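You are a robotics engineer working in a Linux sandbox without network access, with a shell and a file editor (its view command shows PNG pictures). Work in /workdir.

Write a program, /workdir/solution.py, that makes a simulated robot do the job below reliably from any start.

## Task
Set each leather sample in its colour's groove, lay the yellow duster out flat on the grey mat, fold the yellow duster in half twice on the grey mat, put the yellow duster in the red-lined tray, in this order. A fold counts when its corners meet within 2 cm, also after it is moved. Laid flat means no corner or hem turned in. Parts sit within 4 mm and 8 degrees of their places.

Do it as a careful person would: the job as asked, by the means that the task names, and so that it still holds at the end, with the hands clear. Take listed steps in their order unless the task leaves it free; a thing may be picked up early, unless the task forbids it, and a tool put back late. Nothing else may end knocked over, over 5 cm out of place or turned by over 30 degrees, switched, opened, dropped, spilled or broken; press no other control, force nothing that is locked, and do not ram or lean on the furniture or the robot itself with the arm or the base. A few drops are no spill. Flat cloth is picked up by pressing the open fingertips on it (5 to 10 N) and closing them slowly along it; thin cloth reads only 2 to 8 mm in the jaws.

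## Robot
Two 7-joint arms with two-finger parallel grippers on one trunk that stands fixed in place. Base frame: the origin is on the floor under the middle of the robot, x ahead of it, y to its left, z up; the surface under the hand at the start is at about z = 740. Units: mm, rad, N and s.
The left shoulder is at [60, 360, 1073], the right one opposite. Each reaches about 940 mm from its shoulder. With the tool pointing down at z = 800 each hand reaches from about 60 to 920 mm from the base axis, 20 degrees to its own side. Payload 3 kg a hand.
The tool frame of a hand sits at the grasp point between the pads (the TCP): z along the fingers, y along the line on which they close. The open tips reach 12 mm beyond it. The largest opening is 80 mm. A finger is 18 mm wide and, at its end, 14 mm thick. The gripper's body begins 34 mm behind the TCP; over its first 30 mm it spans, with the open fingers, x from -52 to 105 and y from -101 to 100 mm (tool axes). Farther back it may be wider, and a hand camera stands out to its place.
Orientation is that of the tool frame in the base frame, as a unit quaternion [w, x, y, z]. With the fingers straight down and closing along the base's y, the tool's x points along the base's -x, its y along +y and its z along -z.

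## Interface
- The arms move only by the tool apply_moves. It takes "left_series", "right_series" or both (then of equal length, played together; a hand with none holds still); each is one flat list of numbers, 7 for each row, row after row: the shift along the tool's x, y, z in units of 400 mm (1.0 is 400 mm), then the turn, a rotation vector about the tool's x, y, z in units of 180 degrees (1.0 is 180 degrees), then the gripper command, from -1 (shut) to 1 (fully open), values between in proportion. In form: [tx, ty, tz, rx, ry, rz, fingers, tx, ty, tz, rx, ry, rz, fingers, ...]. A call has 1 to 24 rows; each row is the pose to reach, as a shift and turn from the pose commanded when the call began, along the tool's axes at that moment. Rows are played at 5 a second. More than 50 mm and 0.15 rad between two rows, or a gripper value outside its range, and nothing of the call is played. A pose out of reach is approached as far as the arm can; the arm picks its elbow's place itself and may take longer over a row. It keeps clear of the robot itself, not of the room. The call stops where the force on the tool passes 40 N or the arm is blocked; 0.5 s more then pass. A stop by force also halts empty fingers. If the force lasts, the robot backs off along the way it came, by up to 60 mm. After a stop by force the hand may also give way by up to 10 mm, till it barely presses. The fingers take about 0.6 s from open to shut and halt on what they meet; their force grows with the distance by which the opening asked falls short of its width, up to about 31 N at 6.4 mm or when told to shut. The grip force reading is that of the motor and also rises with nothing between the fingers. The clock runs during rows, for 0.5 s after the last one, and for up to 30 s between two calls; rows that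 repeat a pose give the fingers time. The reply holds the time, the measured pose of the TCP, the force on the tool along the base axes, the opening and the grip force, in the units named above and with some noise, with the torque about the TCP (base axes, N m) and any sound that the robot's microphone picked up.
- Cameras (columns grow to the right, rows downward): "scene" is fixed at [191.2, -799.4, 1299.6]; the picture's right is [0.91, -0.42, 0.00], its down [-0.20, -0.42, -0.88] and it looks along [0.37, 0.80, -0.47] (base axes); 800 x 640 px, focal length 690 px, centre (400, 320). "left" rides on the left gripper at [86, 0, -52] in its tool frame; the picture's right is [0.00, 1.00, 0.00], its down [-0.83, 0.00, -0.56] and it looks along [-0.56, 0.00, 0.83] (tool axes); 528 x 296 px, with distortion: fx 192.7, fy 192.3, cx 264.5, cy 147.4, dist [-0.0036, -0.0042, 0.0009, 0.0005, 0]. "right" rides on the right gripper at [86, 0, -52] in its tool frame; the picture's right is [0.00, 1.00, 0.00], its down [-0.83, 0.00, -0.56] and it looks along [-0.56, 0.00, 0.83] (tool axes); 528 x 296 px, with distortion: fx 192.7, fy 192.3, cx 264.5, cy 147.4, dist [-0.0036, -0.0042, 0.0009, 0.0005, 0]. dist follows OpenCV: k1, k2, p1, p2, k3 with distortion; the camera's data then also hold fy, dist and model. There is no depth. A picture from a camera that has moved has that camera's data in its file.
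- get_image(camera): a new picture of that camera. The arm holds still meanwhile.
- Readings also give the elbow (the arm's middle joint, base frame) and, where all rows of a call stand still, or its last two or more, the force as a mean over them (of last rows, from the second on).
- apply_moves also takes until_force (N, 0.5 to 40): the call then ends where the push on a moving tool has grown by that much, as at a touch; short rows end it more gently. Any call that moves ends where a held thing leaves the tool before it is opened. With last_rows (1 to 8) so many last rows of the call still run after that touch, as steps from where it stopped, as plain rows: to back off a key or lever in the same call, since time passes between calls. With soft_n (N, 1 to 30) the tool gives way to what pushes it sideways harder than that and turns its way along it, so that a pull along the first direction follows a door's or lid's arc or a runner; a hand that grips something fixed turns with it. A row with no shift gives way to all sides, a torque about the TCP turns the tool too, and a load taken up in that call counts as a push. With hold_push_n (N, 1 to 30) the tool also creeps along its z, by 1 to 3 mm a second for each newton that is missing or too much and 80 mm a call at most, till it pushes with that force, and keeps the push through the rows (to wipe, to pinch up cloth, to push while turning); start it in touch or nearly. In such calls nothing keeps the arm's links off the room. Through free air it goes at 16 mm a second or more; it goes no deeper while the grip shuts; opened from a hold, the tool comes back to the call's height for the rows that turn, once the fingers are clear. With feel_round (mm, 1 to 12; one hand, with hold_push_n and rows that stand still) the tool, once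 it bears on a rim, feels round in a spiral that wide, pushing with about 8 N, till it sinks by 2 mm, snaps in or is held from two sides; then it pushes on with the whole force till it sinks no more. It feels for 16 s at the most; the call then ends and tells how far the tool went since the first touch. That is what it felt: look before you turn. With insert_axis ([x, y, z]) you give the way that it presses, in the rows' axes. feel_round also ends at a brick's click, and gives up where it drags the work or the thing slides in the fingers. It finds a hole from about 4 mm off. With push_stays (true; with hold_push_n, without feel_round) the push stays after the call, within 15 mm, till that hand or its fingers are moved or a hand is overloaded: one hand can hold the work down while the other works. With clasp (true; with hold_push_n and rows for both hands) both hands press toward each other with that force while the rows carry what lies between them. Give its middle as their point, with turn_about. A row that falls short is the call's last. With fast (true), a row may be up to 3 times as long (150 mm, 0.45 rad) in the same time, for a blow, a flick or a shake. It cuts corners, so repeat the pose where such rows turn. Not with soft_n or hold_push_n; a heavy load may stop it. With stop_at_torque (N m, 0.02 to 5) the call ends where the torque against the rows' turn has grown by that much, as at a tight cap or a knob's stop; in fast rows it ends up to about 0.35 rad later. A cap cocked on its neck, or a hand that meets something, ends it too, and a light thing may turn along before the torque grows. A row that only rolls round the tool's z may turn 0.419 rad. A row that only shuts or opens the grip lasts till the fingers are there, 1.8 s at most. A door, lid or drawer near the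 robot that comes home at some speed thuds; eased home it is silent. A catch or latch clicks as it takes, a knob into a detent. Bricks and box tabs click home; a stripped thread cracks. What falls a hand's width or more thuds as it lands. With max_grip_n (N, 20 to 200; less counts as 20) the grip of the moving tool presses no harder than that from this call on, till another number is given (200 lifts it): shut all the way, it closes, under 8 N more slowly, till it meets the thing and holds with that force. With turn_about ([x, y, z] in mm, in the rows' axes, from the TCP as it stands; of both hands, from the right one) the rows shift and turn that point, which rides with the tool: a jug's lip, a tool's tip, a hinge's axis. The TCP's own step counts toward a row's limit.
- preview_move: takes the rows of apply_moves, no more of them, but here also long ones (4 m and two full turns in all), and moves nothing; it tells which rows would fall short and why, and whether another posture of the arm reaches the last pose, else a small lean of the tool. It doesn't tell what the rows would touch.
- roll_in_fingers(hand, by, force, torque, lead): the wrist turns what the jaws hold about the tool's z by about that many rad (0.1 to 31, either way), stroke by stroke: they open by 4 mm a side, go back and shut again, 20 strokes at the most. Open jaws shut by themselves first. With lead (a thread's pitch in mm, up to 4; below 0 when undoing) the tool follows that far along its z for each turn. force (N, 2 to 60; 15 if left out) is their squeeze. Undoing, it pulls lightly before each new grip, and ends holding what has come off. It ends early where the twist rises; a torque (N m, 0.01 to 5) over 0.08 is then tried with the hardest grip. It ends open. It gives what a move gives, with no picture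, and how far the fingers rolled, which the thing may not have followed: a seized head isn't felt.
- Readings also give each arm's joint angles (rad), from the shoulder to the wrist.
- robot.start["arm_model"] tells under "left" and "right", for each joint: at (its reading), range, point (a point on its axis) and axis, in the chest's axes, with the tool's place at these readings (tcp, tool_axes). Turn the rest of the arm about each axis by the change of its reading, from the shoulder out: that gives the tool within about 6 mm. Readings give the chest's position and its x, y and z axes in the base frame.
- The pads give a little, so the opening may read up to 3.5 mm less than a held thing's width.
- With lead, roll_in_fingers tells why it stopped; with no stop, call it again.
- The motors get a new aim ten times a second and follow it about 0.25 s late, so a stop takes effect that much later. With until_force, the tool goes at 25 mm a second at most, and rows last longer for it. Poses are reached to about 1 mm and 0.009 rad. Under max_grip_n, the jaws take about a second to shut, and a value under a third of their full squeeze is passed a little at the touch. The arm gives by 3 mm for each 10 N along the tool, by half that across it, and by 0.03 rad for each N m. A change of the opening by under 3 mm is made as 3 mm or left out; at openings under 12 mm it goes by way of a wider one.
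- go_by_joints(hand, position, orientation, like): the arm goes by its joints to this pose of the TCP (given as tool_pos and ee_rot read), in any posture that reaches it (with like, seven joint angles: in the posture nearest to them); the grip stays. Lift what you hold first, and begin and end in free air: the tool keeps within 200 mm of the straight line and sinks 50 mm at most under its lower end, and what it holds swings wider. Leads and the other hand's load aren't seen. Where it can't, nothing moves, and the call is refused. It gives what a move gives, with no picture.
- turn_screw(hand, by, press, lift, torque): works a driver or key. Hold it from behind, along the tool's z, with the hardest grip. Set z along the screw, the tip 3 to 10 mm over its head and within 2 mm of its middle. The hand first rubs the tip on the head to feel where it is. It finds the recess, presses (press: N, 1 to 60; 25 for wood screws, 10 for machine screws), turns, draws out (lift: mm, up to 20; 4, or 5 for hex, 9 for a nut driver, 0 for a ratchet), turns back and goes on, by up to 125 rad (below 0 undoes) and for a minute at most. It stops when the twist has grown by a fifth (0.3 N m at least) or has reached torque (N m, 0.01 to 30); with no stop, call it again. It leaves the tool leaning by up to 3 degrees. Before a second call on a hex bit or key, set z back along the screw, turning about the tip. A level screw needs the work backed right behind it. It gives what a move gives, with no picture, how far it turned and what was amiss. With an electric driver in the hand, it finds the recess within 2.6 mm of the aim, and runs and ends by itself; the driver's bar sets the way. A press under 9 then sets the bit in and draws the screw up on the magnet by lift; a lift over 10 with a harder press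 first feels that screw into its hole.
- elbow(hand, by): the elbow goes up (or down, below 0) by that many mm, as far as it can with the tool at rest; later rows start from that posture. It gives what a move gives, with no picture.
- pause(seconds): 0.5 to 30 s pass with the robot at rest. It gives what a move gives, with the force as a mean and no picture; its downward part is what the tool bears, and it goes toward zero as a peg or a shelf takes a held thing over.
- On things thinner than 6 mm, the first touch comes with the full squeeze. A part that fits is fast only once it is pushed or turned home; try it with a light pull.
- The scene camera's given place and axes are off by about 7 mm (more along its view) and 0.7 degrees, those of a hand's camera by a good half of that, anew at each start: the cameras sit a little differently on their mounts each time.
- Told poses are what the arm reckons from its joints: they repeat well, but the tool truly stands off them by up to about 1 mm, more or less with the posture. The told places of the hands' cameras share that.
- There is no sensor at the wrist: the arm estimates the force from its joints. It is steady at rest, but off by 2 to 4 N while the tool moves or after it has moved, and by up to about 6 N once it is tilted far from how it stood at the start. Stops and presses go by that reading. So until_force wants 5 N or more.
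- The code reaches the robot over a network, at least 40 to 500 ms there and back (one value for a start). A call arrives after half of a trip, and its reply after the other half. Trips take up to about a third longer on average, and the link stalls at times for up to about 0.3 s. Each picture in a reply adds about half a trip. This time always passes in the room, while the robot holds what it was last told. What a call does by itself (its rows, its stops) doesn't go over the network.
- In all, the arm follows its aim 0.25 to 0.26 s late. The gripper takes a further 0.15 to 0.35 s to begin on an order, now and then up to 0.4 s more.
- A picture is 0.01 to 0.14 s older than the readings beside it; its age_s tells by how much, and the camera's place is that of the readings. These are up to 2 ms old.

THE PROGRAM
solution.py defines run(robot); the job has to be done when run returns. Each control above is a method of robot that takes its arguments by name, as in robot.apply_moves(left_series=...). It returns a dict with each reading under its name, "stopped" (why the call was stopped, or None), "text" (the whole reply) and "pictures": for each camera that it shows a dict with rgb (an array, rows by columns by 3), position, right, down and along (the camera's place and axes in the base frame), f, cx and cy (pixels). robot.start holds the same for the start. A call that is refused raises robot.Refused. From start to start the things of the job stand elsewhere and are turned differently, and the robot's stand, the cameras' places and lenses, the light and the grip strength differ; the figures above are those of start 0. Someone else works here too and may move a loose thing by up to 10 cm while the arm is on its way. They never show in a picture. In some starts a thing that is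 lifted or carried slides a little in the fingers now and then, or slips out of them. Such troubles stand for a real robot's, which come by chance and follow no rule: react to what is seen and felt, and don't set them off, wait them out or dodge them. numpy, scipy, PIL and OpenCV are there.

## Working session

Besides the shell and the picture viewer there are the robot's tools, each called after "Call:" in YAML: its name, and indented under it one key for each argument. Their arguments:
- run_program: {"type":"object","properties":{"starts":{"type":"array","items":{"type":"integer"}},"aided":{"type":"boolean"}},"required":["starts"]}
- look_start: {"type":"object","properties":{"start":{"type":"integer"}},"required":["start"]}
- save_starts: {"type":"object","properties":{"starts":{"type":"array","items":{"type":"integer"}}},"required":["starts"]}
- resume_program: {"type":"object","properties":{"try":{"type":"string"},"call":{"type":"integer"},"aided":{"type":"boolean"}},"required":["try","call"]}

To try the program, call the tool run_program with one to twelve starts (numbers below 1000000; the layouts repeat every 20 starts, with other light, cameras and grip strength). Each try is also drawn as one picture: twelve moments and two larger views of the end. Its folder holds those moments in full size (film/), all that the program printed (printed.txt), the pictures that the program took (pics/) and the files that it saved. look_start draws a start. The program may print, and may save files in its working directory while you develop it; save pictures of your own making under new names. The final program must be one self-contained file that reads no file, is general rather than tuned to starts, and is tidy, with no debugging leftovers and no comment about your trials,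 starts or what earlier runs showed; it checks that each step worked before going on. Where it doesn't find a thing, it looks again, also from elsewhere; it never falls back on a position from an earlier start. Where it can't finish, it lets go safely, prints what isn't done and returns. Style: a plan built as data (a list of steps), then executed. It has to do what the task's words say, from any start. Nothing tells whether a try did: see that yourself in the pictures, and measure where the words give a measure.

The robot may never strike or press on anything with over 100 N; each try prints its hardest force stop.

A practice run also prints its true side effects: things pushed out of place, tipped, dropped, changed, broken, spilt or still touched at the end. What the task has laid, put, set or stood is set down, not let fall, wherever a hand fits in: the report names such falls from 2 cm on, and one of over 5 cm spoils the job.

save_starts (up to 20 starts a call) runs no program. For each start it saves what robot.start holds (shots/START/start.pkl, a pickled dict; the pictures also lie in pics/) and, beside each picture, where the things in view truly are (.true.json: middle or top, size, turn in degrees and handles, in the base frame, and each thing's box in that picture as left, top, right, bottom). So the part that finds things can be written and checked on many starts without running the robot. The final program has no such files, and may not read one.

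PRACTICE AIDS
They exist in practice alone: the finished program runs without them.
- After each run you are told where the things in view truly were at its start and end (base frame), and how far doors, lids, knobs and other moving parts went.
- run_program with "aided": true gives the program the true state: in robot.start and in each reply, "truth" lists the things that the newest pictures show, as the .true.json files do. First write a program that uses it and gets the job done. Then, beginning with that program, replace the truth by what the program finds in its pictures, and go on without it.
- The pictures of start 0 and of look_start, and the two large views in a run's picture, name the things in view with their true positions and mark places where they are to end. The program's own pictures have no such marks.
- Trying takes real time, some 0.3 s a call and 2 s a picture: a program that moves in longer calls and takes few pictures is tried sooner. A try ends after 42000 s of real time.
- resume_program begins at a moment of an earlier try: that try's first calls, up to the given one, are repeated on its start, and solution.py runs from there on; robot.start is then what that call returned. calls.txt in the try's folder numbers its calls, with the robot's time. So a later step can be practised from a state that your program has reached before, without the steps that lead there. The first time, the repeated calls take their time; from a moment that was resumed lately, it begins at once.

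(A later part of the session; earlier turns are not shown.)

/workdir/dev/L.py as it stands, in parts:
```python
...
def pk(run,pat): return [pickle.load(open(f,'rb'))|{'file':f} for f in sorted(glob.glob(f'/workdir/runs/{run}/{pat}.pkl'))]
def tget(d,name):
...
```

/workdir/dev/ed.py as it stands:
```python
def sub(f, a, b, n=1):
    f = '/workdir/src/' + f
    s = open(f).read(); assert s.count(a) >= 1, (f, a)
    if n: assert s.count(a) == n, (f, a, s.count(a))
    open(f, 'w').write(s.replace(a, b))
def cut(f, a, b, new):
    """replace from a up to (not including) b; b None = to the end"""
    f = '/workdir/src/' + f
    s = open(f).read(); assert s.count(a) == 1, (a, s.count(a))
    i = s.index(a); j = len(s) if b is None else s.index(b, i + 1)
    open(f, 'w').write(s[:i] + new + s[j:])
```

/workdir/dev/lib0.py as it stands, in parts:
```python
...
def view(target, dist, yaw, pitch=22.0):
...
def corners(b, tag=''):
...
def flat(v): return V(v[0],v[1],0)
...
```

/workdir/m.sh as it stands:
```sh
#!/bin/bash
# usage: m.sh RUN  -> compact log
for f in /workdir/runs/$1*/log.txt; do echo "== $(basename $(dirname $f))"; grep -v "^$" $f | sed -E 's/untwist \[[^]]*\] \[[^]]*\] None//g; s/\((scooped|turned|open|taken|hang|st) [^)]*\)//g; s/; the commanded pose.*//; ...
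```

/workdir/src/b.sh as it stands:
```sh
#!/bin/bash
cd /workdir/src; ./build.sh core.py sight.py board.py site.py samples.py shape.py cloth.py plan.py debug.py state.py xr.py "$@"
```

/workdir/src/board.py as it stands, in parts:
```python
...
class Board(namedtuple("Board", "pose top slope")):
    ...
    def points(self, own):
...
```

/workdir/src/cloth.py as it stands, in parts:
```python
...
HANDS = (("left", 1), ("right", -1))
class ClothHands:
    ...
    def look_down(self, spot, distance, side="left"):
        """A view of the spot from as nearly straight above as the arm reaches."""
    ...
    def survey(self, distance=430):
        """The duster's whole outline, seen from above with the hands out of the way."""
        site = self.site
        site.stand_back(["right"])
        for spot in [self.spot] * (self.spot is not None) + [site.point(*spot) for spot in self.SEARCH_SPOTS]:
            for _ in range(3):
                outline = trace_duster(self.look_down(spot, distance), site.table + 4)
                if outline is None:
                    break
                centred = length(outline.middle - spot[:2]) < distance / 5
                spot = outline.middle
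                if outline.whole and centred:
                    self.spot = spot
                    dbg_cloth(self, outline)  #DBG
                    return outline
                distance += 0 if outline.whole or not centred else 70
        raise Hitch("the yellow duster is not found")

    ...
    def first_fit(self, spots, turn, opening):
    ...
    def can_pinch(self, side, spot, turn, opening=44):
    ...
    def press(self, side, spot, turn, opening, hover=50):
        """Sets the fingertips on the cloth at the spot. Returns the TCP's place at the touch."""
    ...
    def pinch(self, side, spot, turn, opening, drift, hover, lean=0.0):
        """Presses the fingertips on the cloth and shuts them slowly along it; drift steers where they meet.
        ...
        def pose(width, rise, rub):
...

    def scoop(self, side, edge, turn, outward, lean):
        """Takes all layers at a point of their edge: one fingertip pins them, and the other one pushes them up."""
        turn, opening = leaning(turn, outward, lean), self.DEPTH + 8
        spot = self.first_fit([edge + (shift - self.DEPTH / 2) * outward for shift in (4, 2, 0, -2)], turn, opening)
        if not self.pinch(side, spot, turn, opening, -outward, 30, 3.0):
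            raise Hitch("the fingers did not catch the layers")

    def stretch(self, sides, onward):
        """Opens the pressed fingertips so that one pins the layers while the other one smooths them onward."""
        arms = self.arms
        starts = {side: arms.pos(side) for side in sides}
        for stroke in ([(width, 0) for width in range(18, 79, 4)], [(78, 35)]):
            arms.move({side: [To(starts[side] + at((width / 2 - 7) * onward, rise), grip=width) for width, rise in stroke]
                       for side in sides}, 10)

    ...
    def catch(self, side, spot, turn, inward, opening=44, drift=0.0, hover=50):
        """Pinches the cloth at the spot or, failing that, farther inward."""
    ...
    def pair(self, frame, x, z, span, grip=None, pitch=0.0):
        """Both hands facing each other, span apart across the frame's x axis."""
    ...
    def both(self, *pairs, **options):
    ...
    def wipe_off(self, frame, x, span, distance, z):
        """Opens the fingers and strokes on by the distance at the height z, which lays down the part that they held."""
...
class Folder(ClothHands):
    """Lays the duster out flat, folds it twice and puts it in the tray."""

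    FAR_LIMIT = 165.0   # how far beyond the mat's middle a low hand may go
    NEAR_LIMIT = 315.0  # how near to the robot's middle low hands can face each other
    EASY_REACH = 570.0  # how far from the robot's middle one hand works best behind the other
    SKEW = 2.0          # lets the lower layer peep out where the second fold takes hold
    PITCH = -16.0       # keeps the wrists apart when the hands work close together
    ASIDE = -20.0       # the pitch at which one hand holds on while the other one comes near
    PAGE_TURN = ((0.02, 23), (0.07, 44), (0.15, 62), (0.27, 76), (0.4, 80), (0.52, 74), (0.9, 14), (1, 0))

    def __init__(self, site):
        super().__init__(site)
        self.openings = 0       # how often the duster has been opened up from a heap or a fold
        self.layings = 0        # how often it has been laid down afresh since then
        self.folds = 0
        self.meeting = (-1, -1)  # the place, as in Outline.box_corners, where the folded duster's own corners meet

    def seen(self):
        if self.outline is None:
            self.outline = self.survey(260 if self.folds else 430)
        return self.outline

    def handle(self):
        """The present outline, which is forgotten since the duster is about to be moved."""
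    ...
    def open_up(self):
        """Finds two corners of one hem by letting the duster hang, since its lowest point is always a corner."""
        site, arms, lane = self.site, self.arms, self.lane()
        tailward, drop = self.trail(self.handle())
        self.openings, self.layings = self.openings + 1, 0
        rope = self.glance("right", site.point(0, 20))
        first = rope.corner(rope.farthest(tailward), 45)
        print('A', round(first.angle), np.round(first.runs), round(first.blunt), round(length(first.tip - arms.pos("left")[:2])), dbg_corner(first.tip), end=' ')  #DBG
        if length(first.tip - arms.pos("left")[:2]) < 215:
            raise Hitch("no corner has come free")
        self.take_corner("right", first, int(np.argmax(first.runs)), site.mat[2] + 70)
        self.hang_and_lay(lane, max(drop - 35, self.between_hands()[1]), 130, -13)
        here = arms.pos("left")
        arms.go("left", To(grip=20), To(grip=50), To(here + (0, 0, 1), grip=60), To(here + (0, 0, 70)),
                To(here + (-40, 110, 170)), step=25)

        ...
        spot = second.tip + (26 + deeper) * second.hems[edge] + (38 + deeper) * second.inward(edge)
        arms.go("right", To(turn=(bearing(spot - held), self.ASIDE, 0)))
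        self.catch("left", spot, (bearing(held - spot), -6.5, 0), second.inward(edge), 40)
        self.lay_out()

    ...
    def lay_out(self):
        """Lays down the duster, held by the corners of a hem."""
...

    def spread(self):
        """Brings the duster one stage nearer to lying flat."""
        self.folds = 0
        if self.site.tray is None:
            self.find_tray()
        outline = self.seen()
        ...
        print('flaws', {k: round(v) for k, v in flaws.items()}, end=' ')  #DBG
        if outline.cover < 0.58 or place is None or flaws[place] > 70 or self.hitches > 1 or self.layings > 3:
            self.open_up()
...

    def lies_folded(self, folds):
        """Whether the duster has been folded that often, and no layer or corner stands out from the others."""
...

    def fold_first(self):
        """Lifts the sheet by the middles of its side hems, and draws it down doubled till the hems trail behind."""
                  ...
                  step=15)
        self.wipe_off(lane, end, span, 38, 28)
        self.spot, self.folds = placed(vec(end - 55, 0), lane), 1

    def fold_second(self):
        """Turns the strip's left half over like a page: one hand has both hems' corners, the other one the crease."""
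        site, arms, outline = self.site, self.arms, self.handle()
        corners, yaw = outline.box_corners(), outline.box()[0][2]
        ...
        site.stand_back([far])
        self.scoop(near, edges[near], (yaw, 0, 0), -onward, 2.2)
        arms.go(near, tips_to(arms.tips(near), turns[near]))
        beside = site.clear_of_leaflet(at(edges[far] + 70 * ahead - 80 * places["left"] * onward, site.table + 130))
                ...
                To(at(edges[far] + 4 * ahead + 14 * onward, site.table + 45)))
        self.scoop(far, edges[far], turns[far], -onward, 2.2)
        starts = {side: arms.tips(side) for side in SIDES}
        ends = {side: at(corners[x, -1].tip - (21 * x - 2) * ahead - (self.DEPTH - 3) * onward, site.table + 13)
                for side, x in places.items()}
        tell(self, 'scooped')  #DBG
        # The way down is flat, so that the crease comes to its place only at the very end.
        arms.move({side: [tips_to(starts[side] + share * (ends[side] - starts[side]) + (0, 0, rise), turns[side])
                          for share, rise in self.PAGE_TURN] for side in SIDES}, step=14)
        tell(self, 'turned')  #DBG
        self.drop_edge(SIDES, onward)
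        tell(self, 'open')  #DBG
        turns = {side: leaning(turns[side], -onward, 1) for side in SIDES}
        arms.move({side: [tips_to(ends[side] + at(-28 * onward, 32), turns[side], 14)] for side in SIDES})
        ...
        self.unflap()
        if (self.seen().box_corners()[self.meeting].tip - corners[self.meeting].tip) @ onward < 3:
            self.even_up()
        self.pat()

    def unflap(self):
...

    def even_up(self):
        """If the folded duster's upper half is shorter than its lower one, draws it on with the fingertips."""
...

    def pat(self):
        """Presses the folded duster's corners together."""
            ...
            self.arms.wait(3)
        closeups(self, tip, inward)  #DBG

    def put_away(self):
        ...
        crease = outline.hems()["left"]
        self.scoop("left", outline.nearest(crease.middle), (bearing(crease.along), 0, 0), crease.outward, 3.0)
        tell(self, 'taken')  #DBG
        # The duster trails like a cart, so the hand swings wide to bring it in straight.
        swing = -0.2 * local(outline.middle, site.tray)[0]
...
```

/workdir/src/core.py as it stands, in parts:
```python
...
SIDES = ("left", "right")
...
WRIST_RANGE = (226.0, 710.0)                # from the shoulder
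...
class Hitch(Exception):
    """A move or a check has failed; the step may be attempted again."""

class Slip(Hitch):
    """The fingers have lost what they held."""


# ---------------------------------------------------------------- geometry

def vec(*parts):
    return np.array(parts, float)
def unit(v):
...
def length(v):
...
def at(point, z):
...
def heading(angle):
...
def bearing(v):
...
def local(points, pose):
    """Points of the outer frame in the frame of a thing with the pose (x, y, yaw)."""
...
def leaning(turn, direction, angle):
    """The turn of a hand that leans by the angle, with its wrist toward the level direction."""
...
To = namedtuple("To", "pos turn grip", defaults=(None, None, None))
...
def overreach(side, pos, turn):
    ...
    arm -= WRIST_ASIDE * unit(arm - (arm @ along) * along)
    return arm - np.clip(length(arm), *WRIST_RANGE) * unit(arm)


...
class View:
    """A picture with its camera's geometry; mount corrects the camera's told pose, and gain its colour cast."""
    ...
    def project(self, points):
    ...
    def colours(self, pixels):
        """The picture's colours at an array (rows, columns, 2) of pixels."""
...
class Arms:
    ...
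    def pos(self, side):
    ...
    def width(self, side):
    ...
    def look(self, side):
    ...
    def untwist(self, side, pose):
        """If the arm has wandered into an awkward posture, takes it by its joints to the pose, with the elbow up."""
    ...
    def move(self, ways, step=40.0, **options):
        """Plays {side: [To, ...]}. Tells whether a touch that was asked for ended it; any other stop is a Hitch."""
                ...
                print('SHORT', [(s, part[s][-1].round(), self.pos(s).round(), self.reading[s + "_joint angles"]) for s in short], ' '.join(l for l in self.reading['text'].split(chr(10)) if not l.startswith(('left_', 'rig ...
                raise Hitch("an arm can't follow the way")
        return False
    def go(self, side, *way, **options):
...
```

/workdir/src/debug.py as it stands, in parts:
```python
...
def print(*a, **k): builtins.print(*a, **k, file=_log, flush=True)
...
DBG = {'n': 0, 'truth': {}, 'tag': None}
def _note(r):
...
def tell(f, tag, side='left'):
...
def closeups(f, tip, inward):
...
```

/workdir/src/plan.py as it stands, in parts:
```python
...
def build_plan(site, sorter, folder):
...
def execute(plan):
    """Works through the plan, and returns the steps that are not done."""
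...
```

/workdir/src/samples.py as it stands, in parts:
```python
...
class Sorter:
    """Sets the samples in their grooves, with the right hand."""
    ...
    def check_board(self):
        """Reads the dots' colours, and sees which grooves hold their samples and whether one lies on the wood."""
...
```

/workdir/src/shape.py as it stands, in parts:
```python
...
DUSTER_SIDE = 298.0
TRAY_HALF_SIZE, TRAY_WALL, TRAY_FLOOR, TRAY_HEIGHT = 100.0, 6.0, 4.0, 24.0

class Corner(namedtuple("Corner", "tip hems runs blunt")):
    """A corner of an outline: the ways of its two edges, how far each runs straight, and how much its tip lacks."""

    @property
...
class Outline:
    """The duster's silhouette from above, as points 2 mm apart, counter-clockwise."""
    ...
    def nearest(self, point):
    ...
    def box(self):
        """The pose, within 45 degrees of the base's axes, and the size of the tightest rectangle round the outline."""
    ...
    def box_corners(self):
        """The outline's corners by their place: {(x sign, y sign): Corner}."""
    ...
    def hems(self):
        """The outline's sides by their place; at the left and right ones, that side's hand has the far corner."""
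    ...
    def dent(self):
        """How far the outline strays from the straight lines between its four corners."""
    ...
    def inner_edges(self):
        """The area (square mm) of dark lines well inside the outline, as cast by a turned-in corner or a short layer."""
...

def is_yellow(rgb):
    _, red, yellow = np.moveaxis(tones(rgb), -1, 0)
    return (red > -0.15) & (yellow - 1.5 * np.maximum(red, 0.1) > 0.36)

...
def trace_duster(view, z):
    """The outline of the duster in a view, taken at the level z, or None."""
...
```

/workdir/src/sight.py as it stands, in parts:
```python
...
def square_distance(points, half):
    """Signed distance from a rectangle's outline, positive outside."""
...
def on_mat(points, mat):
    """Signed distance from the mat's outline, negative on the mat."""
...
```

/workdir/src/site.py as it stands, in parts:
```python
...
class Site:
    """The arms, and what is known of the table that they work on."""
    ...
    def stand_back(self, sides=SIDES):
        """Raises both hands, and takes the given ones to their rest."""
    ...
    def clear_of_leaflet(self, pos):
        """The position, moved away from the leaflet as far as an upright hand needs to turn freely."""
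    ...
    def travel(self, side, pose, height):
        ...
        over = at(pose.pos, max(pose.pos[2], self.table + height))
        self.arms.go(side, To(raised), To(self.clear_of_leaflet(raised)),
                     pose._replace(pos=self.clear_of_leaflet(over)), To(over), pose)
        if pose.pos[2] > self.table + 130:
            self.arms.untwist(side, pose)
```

```bash
cd /workdir/src; cp cloth.py cloth_v6.bak; PYTHONPATH=../dev python3 - <<'E'
from ed import *
sub('core.py','''class Slip(Hitch):
    """The fingers have lost what they held."""
''','''class Slip(Hitch):
    """The fingers have lost what they held."""


class Short(Hitch):
    """An arm has fallen short of a pose."""
''')
sub('core.py','raise Hitch("an arm can\'t follow the way")','raise Short("an arm can\'t follow the way")')
sub('core.py','''    return arm - np.clip(length(arm), *WRIST_RANGE) * unit(arm)
''','''    excess = arm - np.clip(length(arm), *WRIST_RANGE) * unit(arm)
    return excess if length(arm) > WRIST_RANGE[0] else at(excess, 0)
''')
sub('site.py','''        self.arms.go(side, To(raised), To(self.clear_of_leaflet(raised)),
                     pose._replace(pos=self.clear_of_leaflet(over)), To(over), pose)
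        if pose.pos[2] > self.table + 130:
            self.arms.untwist(side, pose)
''','''        aloft = pose.pos[2] > self.table + 130
        with suppress(*[Short] * aloft):
            self.arms.go(side, To(raised), To(self.clear_of_leaflet(raised)),
                         pose._replace(pos=self.clear_of_leaflet(over)), To(over), pose)
        if aloft:
            self.arms.untwist(side, pose)
''')
sub('site.py','aloft = pose.pos[2] > self.table + 130','aloft = bool(pose.pos[2] > self.table + 130)')
sub('shape.py','''

def is_yellow(rgb):''','''
    def stack(self, rough, ways):
        """The layers at a corner that lies roughly there, with the two ways into the cloth along its edges."""
        near = self.points[np.linalg.norm(self.points - self.nearest(rough), axis=1) < 50]
        tip, steps, setbacks = (near @ ways.T).min(0) @ ways, np.arange(-6, 45, 0.5), []
        for inward, along in (ways, ways[::-1]):
            grid = at(tip, self.z) + steps[:, None, None] * at(along, 0) + steps[:, None] * at(inward, 0)
            rgb = self.view.colours(self.view.project(grid))
            # The top layer's edge is where the shadow on the layers beneath it ends.
            rise = ndimage.gaussian_filter(np.log(rgb[..., :2].mean(-1) + 8), (3, 2), order=(0, 1))
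            edges = (rise > 0.006) & (rise == ndimage.maximum_filter1d(rise, 9))
            edges &= ndimage.distance_transform_edt(is_yellow(rgb)) > 10
            setbacks.append(np.median((edges * steps).max(1)[(steps > 8) & (steps < 34)]))
        return Stack(tip, np.array(setbacks))


def is_yellow(rgb):''')
sub('shape.py','''

class Corner(''','''
Stack = namedtuple("Stack", "tip setbacks")     # the outermost corner of layers; how far the top one ends short of it


class Corner(''')

sub('cloth.py','''        arms.go("right", To(turn=(bearing(spot - held), self.ASIDE, 0)))
''','''        arms.go("left", To(at(spot + 70 * unit(spot - held), site.table + 200), (bearing(held - spot), -6.5, 0)))
        arms.go("right", To(turn=(bearing(spot - held), self.ASIDE, 0)))
''')
cut('cloth.py','    def scoop(self','    def stretch(self','''    def scoop(self, side, edge, turn, outward, lean, depth=DEPTH):
        """Takes all layers at a point of their edge: one fingertip pins them, and the other one pushes them up."""
        turn, opening = leaning(turn, outward, lean), depth + 8
        spot = self.first_fit([edge + (shift - depth / 2) * outward for shift in (4, 2, 0, -2)], turn, opening)
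        return self.pinch(side, spot, turn, opening, -outward, 30, 3.0)

    def scoop_firmly(self, side, edge, turn, outward):
        """Scoops up an edge, anew if it is missed or jams crosswise in the jaws. Returns how deep it is held."""
        for depth, widest in ((self.DEPTH, 7), (self.DEPTH + 7, 7), (self.DEPTH + 3, 14)):
            if self.scoop(side, edge, turn, outward, 2.2, depth) and 1.2 < self.arms.width(side) < widest:
                return depth
            self.arms.go(side, To(grip=20), To(self.arms.pos(side) + at(10 * outward, 0), grip=40))
            self.press(side, edge - (depth + 12) * outward, leaning(turn, -outward, 1), 14, 38)
            self.stretch([side], outward)
            tell(self, 'again', side)  #DBG
        raise Hitch("the fingers did not catch the layers")

''')
cut('cloth.py','    def lies_folded(self','    def fold_first(self','''    def stack(self, place):
        """The layers at a corner of the folded duster, from a close look."""
        outline = self.seen()
        if place not in self.stacks:
            tip, yaw = outline.box_corners()[place].tip, outline.box()[0][2]
            ways = -np.array(place)[:, None] * [heading(yaw), heading(yaw + 90)]
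            close = trace_duster(self.look_down(tip + 10 * ways.sum(0), 150), self.site.table + 7)
            if close is None:
                raise Hitch("the duster is not where it was seen")
            self.stacks[place] = close.stack(tip, ways)
            print('s%d,%d' % tuple(self.stacks[place].setbacks), end=' ')  #DBG
        return self.stacks[place]

    def lies_folded(self, folds):
        """Whether the duster has been folded that often, and no layer or corner stands out from the others."""
        if self.folds != folds:
            return False
        outline = self.seen()
        excess = outline.box()[1] - DUSTER_SIDE * vec(0.5, 1 / folds)
        if excess.min() < -6 or outline.cover * 2 ** folds < 0.9 or outline.dent() > 14 or outline.inner_edges() > 150:
            return False
        places = [self.meeting] + [(-1, 1)] * (folds == 1)
        return all(length(np.maximum(1.3 * excess, self.stack(place).setbacks)) < self.PLAY for place in places)

    def is_folded(self, folds):
        return self.lies_folded(folds) and on_mat(self.seen().points, self.site.mat).max() < 25

    def is_put_away(self):
        return self.lies_folded(2) and square_distance(local(self.seen().points, self.site.tray), TRAY_HALF_SIZE).max() < 5

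''')
sub('cloth.py','''            self.outline = self.survey(260 if self.folds else 430)
''','''            self.outline, self.stacks = self.survey(260 if self.folds else 430), {}
''')
sub('cloth.py','''        self.meeting = (-1, -1)  # the place, as in Outline.box_corners, where the folded duster's own corners meet
''','''        self.stacks = {}        # the corners of the present outline that have been looked at closely
''')
sub('cloth.py','''    PAGE_TURN =''','''    PLAY = 14.5         # how far apart corners may seem from above; they may also curl up by a centimetre
    MEETING = (-1, -1)  # the place, as in Outline.box_corners, where the folded duster's own corners meet
    PAGE_TURN =''')
sub('cloth.py','''        self.wipe_off(lane, end, span, 38, 28)
''','''        self.wipe_off(lane, end, span, 38, 28)
        tell(self, 'laid')  #DBG
        # A stroke just over the top layer drives any ruck out at the hems.
        self.both(*(self.pair(lane, x, z, span - 4, 0) for x, z in ((end - 10, 50), (end - 30, 21), (end - 150, 20), (end - 150, 60))),
                  step=12)
''')
sub('cloth.py','''        self.scoop(near, edges[near], (yaw, 0, 0), -onward, 2.2)
''','''        depths = {near: self.scoop_firmly(near, edges[near], (yaw, 0, 0), -onward)}
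''')
sub('cloth.py','''        self.scoop(far, edges[far], turns[far], -onward, 2.2)
''','''        depths[far] = self.scoop_firmly(far, edges[far], turns[far], -onward)
''')
sub('cloth.py','(self.DEPTH - 3) * onward','(depths[side] - 3) * onward')
sub('cloth.py','''        tell(self, 'scooped')  #DBG
''','''        turns = {side: (turn[0], self.ASIDE, 0) for side, turn in turns.items()}
        tell(self, 'scooped', near)  #DBG
''')
sub('cloth.py',"tell(self, 'turned')","tell(self, 'turned', near)")
sub('cloth.py',"        tell(self, 'open')  #DBG\n","")
sub('cloth.py','''        if (self.seen().box_corners()[self.meeting].tip - corners[self.meeting].tip) @ onward < 3:
            self.even_up()
''','')
cut('cloth.py','    def even_up(self','    def pat(self','''    def knock_up(self):
        """Draws the top layer on toward the tray's wall, which stops the layers that stand out beneath it."""
        site, stack = self.site, self.stack(self.MEETING)
        ahead, onward, lack = heading(site.tray[2]), heading(site.tray[2] - 90), stack.setbacks[1]
        way = (min(lack, 26) + local(stack.tip, site.tray)[1] + TRAY_HALF_SIZE - TRAY_WALL) * onward
        spot = stack.tip + 38 * ahead - (lack + 32) * onward
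        for side, sign in HANDS:
            turn = (site.tray[2] - sign * 90, 0, 0)
            if lack > 7 and all(self.can_pinch(side, place, turn, 24) for place in (spot, spot + way)):
                self.handle()
                site.stand_back([other for other in SIDES if other != side])
                end = self.press(side, spot, turn, 24, 45) + at(way, 0)
                self.arms.go(side, To(end), To(end + (0, 0, 0.5)), To(end + (0, 0, 12)), step=4)
                print('knock', side[0], round(length(way)), end=' ')  #DBG
                return True
        return False

''')
sub('cloth.py',"        closeups(self, tip, inward)  #DBG\n","")
sub('cloth.py','''        self.scoop("left", outline.nearest(crease.middle), (bearing(crease.along), 0, 0), crease.outward, 3.0)
''','''        if not self.scoop("left", outline.nearest(crease.middle), (bearing(crease.along), 0, 0), crease.outward, 3.0):
            raise Hitch("the fingers did not catch the folded duster")
''')
sub('cloth.py','''        self.even_up()
        self.pat()
''','''        for _ in range(3):
            if not self.knock_up():
                break
''')
sub('cloth.py',"        tell(self, 'taken')  #DBG\n","")
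s=open('cloth.py').read().replace('self.meeting','self.MEETING'); open('cloth.py','w').write(s)
sub('cloth.py','''    def spread(self):
        """Brings the duster one stage nearer to lying flat."""
        self.folds = 0
''','''    def unfold(self, hem):
        """Takes a duster that is folded once by its upper layer alone, and lays it out."""
        self.handle()
        self.layings = 0
        spots = {side: hem.ends[side].tip - 22 * sign * hem.along - 46 * hem.outward for side, sign in HANDS}
        self.arms.move({side: [To(at(spots[side], self.site.table + 90), hem.turn(sign), 44)] for side, sign in HANDS})
        for side, sign in HANDS:
            self.catch(side, spots[side], hem.turn(sign), -hem.outward)
        self.lay_out()

    def spread(self):
        """Brings the duster one stage nearer to lying flat."""
        folds, self.folds = self.folds, 0
''')
sub('cloth.py','''        if outline.cover < 0.58 or place is None''','''        if folds == 1 and outline.cover > 0.42 and hems["near"].flaw < 40:
            self.unfold(hems["near"])
        elif outline.cover < 0.58 or place is None''')
E
grep -n "def fold_second" -A42 cloth.py | head -60; ./b.sh x10.py
```

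```text
500:    def fold_second(self):
501-        """Turns the strip's left half over like a page: one hand has both hems' corners, the other one the crease."""
502-        site, arms, outline = self.site, self.arms, self.handle()
503-        corners, yaw = outline.box_corners(), outline.box()[0][2]
504-        ahead, onward = heading(yaw), heading(yaw - 90)
505-        places = {side: -sign if self.lane()[1] < 0 else sign for side, sign in HANDS}
506-        near, far = sorted(SIDES, key=places.get)
507-        edges = {side: corners[x, 1].tip - (21 * x - 2) * ahead for side, x in places.items()}
508-        turns = {side: (yaw - sign * 90 * (places[side] + 1), self.PITCH, 0) for side, sign in HANDS}
509-        site.stand_back([far])
510-        depths = {near: self.scoop_firmly(near, edges[near], (yaw, 0, 0), -onward)}
511-        arms.go(near, tips_to(arms.tips(near), turns[near]))
512-        beside = site.clear_of_leaflet(at(edges[far] + 70 * ahead - 80 * places["left"] * onward, site.table + 130))
513-        arms.go(far, To(beside, turns[far], 44), To(at(edges[far] + 30 * ahead + 14 * onward, site.table + 90)),
514-                To(at(edges[far] + 4 * ahead + 14 * onward, site.table + 45)))
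515-        depths[far] = self.scoop_firmly(far, edges[far], turns[far], -onward)
516-        starts = {side: arms.tips(side) for side in SIDES}
517-        ends = {side: at(corners[x, -1].tip - (21 * x - 2) * ahead - (depths[side] - 3) * onward, site.table + 13)
518-                for side, x in places.items()}
519-        turns = {side: (turn[0], self.ASIDE, 0) for side, turn in turns.items()}
520-        tell(self, 'scooped', near)  #DBG
521-        # The way down is flat, so that the crease comes to its place only at the very end.
522-        arms.move({side: [tips_to(starts[side] + share * (ends[side] - starts[side]) + (0, 0, rise), turns[side])
523-                          for share, rise in self.PAGE_TURN] for side in SIDES}, step=14)
524-        tell(self, 'turned', near)  #DBG
525-        self.drop_edge(SIDES, onward)
526-        turns = {side: leaning(turns[side], -onward, 1) for side in SIDES}
527-        arms.move({side: [tips_to(ends[side] + at(-28 * onward, 32), turns[side], 14)] for side in SIDES})
528-        for side in SIDES:
529-            self.press(side, ends[side][:2] - 28 * onward, turns[side], 14, 14)
530-        self.stretch(SIDES, onward)
531-        arms.move({side: [To(arms.pos(side) + at(30 * x * ahead - 80 * onward, 110))] for side, x in places.items()})
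532-        self.spot, self.folds = outline.middle + 75 * onward, 2
533-        self.unflap()
534-        self.pat()
535-
536-    def unflap(self):
537-        """Strokes a turned-back flap of the folded duster's top layer to where the corners meet."""
538-        if self.seen().inner_edges() < 350:
539-            return
540-        outline = self.handle()
541-        tip = outline.box_corners()[self.MEETING].tip
542-        inward = unit(outline.middle - tip)
built
```

```bash
cd /workdir/src; PYTHONPATH=../dev python3 - <<'E'
from ed import *
sub('cloth.py','''        turns = {side: (turn[0], self.ASIDE, 0) for side, turn in turns.items()}
''','')
sub('cloth.py','''(0, 0, rise), turns[side])
                          for share''','''(0, 0, rise),
                                  (turns[side][0], self.ASIDE, 0)) for share''')
E
cat > x10.py <<'E'
class Enough(Exception): pass
def run(robot):
  try:
    _note(robot.start); pickle.dump(robot.start['pictures']['scene']['position'], open('scene.pos', 'wb'))
    site = Site(robot); fo = Folder(site); so = Sorter(site)
    _sp = fo.spread
    def spread():
        if site.arms.reading['time_s'] > 1400: raise Enough()
        _sp()
    fo.spread = spread
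    plan = build_plan(site, so, fo)
    if execute(plan[:1]): return
    so.check_board(); execute(plan[8:9])
    while site.arms.reading['time_s'] < 1200:
        fo.folds = 0; fo.outline = None
        print('UNDONE' if execute(plan[9:13]) else 'DONE', site.arms.reading['time_s'])
  except Enough: pass
  except Exception as e: print(traceback.format_exc()[-400:])
  print(round(_time.time() - _T0))
E
./b.sh x10.py; cd ../dev; cat > t43.py <<'E'
from L import *
for d in pk('111_start44','*close'):
    v=View(d,d['mount'],d['gain']); c=np.array(tget(d,'yellow')['own_corners'])
    o=trace_duster(v,747); print(o.stack(c.mean(0)[:2],np.eye(2)), c.min(0), np.ptp(c,axis=0))
E
python3 t43.py; cd ..; sed -i 's/(scooped|turned|open|taken|hang|st)/(turned|open|taken|hang|st)/' m.sh
```

```text
built
Stack(tip=array([ 433.46, -284.47]), setbacks=array([8.5, 0. ])) [ 436. -285.  743.] [ 7. 13.  7.]
Stack(tip=array([363.27,  91.3 ]), setbacks=array([ 0., 12.])) [365.  90. 745.] [ 6. 12.  8.]
Stack(tip=array([ 434.26, -279.09]), setbacks=array([ 0. , 15.5])) [ 434. -281.  743.] [ 8. 17. 12.]
Stack(tip=array([368.47,  88.63]), setbacks=array([ 0. , 23.5])) [372.  89. 745.] [16. 20. 22.]
Stack(tip=array([ 429.54, -294.28]), setbacks=array([ 0., 19.])) [ 428. -292.  743.] [11. 19.  6.]
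Stack(tip=array([370.82,  89.47]), setbacks=array([ 0. , 14.5])) [373.  89. 745.] [13. 12. 10.]
```

Call:
run_program:
  starts: [46,41,52,48]
  aided: true

```text
start 46: the program ran to its end; ended at 1425 s after 609 calls; force stops 0; side effects: none; picture: runs/112_start46/film.png
truly, at the start (base frame, mm): grooved sample board middle [345.0, -317.0, 748.0], turned -80.0 degrees; tan leather sample middle [697.0, -302.0, 745.0], turned 176.0 degrees; black leather sample middle [543.0, -418.0, 745.0], turned -80.0 degrees; red leather sample middle [642.0, -485.0, 745.0], turned -106.0 degrees; teal leather sample middle [505.0, -327.0, 745.0], turned -99.0 degrees; brown studded leather sample middle [439.0, -485.0, 745.0], turned -79.0 degrees; silver glitter leather sample middle [499.0, -376.0, 745.0], turned -85.0 degrees; pink glitter leather sample middle [604.0, -336.0, 745.0], turned -35.0 degrees; yellow duster middle [638.0, 241.0, 757.0], its own corners [[724.0, 275.0, 741.0], [723.0, 190.0, 741.0], [563.0, 280.0, 741.0], [645.0, 333.0, 741.0]], 22% lying open; grey mat top [467.0, -90.0, 742.0], turned 90.0 degrees; cloth tray top [387.0, 206.0, 744.0], turned -91.0 degrees; red-lined tray middle [387.0, 206.0, 752.0], turned -91.0 degrees; sample leaflet middle [816.0, -305.0, 873.0], turned -90.0 degrees; folded teal t-shirt middle [423.0, -652.0, 771.0], turned -89.0 degrees
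truly, at the end (base frame, mm): grooved sample board middle [344.0, -334.0, 748.0], turned -81.0 degrees; tan leather sample middle [697.0, -302.0, 745.0], turned 176.0 degrees; black leather sample middle [543.0, -418.0, 745.0], turned -80.0 degrees; red leather sample middle [642.0, -485.0, 745.0], turned -106.0 degrees; teal leather sample middle [505.0, -327.0, 745.0], turned -99.0 degrees; brown studded leather sample middle [439.0, -485.0, 745.0], turned -79.0 degrees; silver glitter leather sample middle [499.0, -376.0, 745.0], turned -85.0 degrees; pink glitter leather sample middle [604.0, -336.0, 745.0], turned -35.0 degrees; yellow duster middle [462.0, -67.0, 745.0], its own corners [[399.0, -213.0, 743.0], [394.0, 79.0, 743.0], [424.0, 84.0, 743.0], [423.0, -213.0, 743.0]], 47% lying open; grey mat top [467.0, -90.0, 742.0], turned 90.0 degrees; cloth tray top [387.0, 206.0, 744.0], turned -91.0 degrees; folded teal t-shirt middle [423.0, -652.0, 771.0], turned -89.0 degrees; folded teal t-shirt middle [426.0, -648.0, 750.0], turned -91.0 degrees; red-lined tray middle [387.0, 206.0, 752.0], turned -91.0 degrees; sample leaflet middle [816.0, -305.0, 873.0], turned -90.0 degrees; blue-lined tray middle [632.0, -655.0, 750.0], turned -90.0 degrees

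start 41: the program ran to its end; ended at 1484 s after 678 calls; force stops 0; side effects: none; picture: runs/112_start41/film.png
truly, at the start (base frame, mm): grooved sample board middle [433.0, -259.0, 746.0], turned -90.0 degrees; tan leather sample middle [560.0, -304.0, 745.0], turned -87.0 degrees; black leather sample middle [591.0, -261.0, 745.0], turned -99.0 degrees; red leather sample middle [718.0, -211.0, 745.0], turned 113.0 degrees; teal leather sample middle [556.0, -182.0, 745.0], turned 87.0 degrees; brown studded leather sample middle [698.0, -369.0, 745.0], turned 178.0 degrees; silver glitter leather sample middle [576.0, -218.0, 745.0], turned -87.0 degrees; pink glitter leather sample middle [730.0, -284.0, 745.0], turned 75.0 degrees; yellow duster middle [765.0, 397.0, 757.0], its own corners [[869.0, 419.0, 741.0], [850.0, 343.0, 752.0], [676.0, 407.0, 741.0], [736.0, 492.0, 742.0]], 26% lying open; grey mat top [567.0, 60.0, 742.0], turned 90.0 degrees; cloth tray top [470.0, 390.0, 744.0], turned -90.0 degrees; red-lined tray middle [470.0, 390.0, 752.0], turned -90.0 degrees; folded teal t-shirt middle [523.0, -502.0, 771.0], turned -89.0 degrees; sample leaflet middle [911.0, -151.0, 873.0], turned -91.0 degrees; folded teal t-shirt middle [526.0, -498.0, 750.0], turned -91.0 degrees; blue-lined tray middle [732.0, -505.0, 750.0], turned -90.0 degrees
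truly, at the end (base frame, mm): grooved sample board middle [433.0, -259.0, 746.0], turned -90.0 degrees; tan leather sample middle [560.0, -304.0, 745.0], turned -87.0 degrees; black leather sample middle [591.0, -261.0, 745.0], turned -99.0 degrees; red leather sample middle [718.0, -211.0, 745.0], turned 113.0 degrees; teal leather sample middle [556.0, -182.0, 745.0], turned 87.0 degrees; brown studded leather sample middle [698.0, -369.0, 745.0], turned 178.0 degrees; silver glitter leather sample middle [576.0, -218.0, 745.0], turned -87.0 degrees; pink glitter leather sample middle [730.0, -284.0, 745.0], turned 75.0 degrees; yellow duster middle [464.0, 346.0, 750.0], its own corners [[402.0, 294.0, 781.0], [423.0, 291.0, 760.0], [421.0, 285.0, 769.0], [420.0, 308.0, 786.0]], 24% lying open; grey mat top [567.0, 60.0, 742.0], turned 90.0 degrees; cloth tray top [471.0, 386.0, 744.0], turned -89.0 degrees; red-lined tray middle [471.0, 386.0, 752.0], turned -89.0 degrees; folded teal t-shirt middle [523.0, -502.0, 771.0], turned -89.0 degrees; folded teal t-shirt middle [526.0, -498.0, 750.0], turned -91.0 degrees; pink tin middle [507.0, -705.0, 755.0], turned -90.0 degrees; blue-lined tray middle [732.0, -505.0, 750.0], turned -90.0 degrees

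start 52: the program ran to its end; ended at 1618 s after 739 calls; force stops 2, the hardest at 50 N; side effects: none; picture: runs/112_start52/film.png
truly, at the start (base frame, mm): grooved sample board middle [358.0, -151.0, 748.0], turned 107.0 degrees; tan leather sample middle [635.0, -360.0, 745.0], turned 64.0 degrees; black leather sample middle [515.0, -279.0, 745.0], turned -91.0 degrees; red leather sample middle [630.0, -275.0, 745.0], turned 91.0 degrees; teal leather sample middle [551.0, -185.0, 745.0], turned -93.0 degrees; brown studded leather sample middle [495.0, -333.0, 745.0], turned -116.0 degrees; silver glitter leather sample middle [548.0, -241.0, 745.0], turned -88.0 degrees; pink glitter leather sample middle [647.0, -195.0, 745.0], turned 137.0 degrees; yellow duster middle [670.0, 343.0, 758.0], its own corners [[750.0, 363.0, 741.0], [762.0, 293.0, 752.0], [581.0, 367.0, 741.0], [661.0, 433.0, 741.0]], 25% lying open; grey mat top [467.0, 60.0, 742.0], turned 90.0 degrees; cloth tray top [373.0, 379.0, 744.0], turned -86.0 degrees; sample leaflet middle [817.0, -173.0, 873.0], turned -90.0 degrees; red-lined tray middle [373.0, 379.0, 752.0], turned -86.0 degrees; folded teal t-shirt middle [422.0, -502.0, 771.0], turned -89.0 degrees; folded teal t-shirt middle [425.0, -498.0, 750.0], turned -91.0 degrees; blue-lined tray middle [632.0, -505.0, 750.0], turned -90.0 degrees
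truly, at the end (base frame, mm): grooved sample board middle [357.0, -185.0, 748.0], turned 104.0 degrees; tan leather sample middle [635.0, -360.0, 745.0], turned 64.0 degrees; black leather sample middle [515.0, -279.0, 745.0], turned -91.0 degrees; red leather sample middle [630.0, -275.0, 745.0], turned 91.0 degrees; teal leather sample middle [551.0, -185.0, 745.0], turned -93.0 degrees; brown studded leather sample middle [495.0, -333.0, 745.0], turned -116.0 degrees; silver glitter leather sample middle [548.0, -241.0, 745.0], turned -88.0 degrees; pink glitter leather sample middle [647.0, -195.0, 745.0], turned 137.0 degrees; yellow duster middle [465.0, 18.0, 745.0], its own corners [[400.0, -62.0, 743.0], [485.0, 42.0, 745.0], [392.0, -52.0, 753.0], [396.0, -54.0, 754.0]], 27% lying open; grey mat top [467.0, 60.0, 742.0], turned 90.0 degrees; cloth tray top [373.0, 376.0, 744.0], turned -86.0 degrees; folded teal t-shirt middle [422.0, -502.0, 771.0], turned -89.0 degrees; folded teal t-shirt middle [425.0, -498.0, 750.0], turned -91.0 degrees; sample leaflet middle [817.0, -173.0, 873.0], turned -90.0 degrees; blue-lined tray middle [632.0, -505.0, 750.0], turned -90.0 degrees; pink tin middle [407.0, -705.0, 755.0], turned -90.0 degrees

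start 48: the program ran to its end; ended at 1542 s after 730 calls; force stops 0; side effects: none; picture: runs/112_start48/film.png
truly, at the start (base frame, mm): grooved sample board middle [512.0, -200.0, 748.0], turned 109.0 degrees; tan leather sample middle [776.0, -293.0, 745.0], turned -94.0 degrees; black leather sample middle [656.0, -348.0, 745.0], turned -92.0 degrees; red leather sample middle [795.0, -345.0, 745.0], turned -91.0 degrees; teal leather sample middle [474.0, -371.0, 745.0], turned -101.0 degrees; brown studded leather sample middle [714.0, -391.0, 745.0], turned 93.0 degrees; silver glitter leather sample middle [668.0, -302.0, 745.0], turned -100.0 degrees; pink glitter leather sample middle [775.0, -244.0, 745.0], turned 105.0 degrees; yellow duster middle [827.0, 297.0, 759.0], its own corners [[906.0, 349.0, 741.0], [915.0, 251.0, 748.0], [754.0, 309.0, 743.0], [841.0, 380.0, 741.0]], 26% lying open; grey mat top [617.0, 10.0, 742.0], turned 90.0 degrees; cloth tray top [532.0, 339.0, 744.0], turned -91.0 degrees; red-lined tray middle [532.0, 339.0, 752.0], turned -91.0 degrees; folded teal t-shirt middle [573.0, -552.0, 771.0], turned -89.0 degrees; folded teal t-shirt middle [576.0, -548.0, 750.0], turned -91.0 degrees
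truly, at the end (base frame, mm): grooved sample board middle [509.0, -235.0, 748.0], turned 105.0 degrees; tan leather sample middle [776.0, -293.0, 745.0], turned -94.0 degrees; black leather sample middle [656.0, -348.0, 745.0], turned -92.0 degrees; red leather sample middle [795.0, -345.0, 745.0], turned -91.0 degrees; teal leather sample middle [474.0, -371.0, 745.0], turned -101.0 degrees; brown studded leather sample middle [714.0, -391.0, 745.0], turned 93.0 degrees; silver glitter leather sample middle [668.0, -302.0, 745.0], turned -100.0 degrees; pink glitter leather sample middle [775.0, -244.0, 745.0], turned 105.0 degrees; yellow duster middle [511.0, 39.0, 745.0], its own corners [[443.0, 168.0, 743.0], [446.0, -107.0, 743.0], [444.0, -105.0, 753.0], [439.0, 174.0, 747.0]], 49% lying open; grey mat top [617.0, 10.0, 742.0], turned 90.0 degrees; cloth tray top [531.0, 338.0, 744.0], turned -91.0 degrees; folded teal t-shirt middle [573.0, -552.0, 771.0], turned -89.0 degrees; folded teal t-shirt middle [576.0, -548.0, 750.0], turned -91.0 degrees; red-lined tray middle [531.0, 338.0, 752.0], turned -91.0 degrees; pink tin middle [557.0, -755.0, 755.0], turned -90.0 degrees
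```

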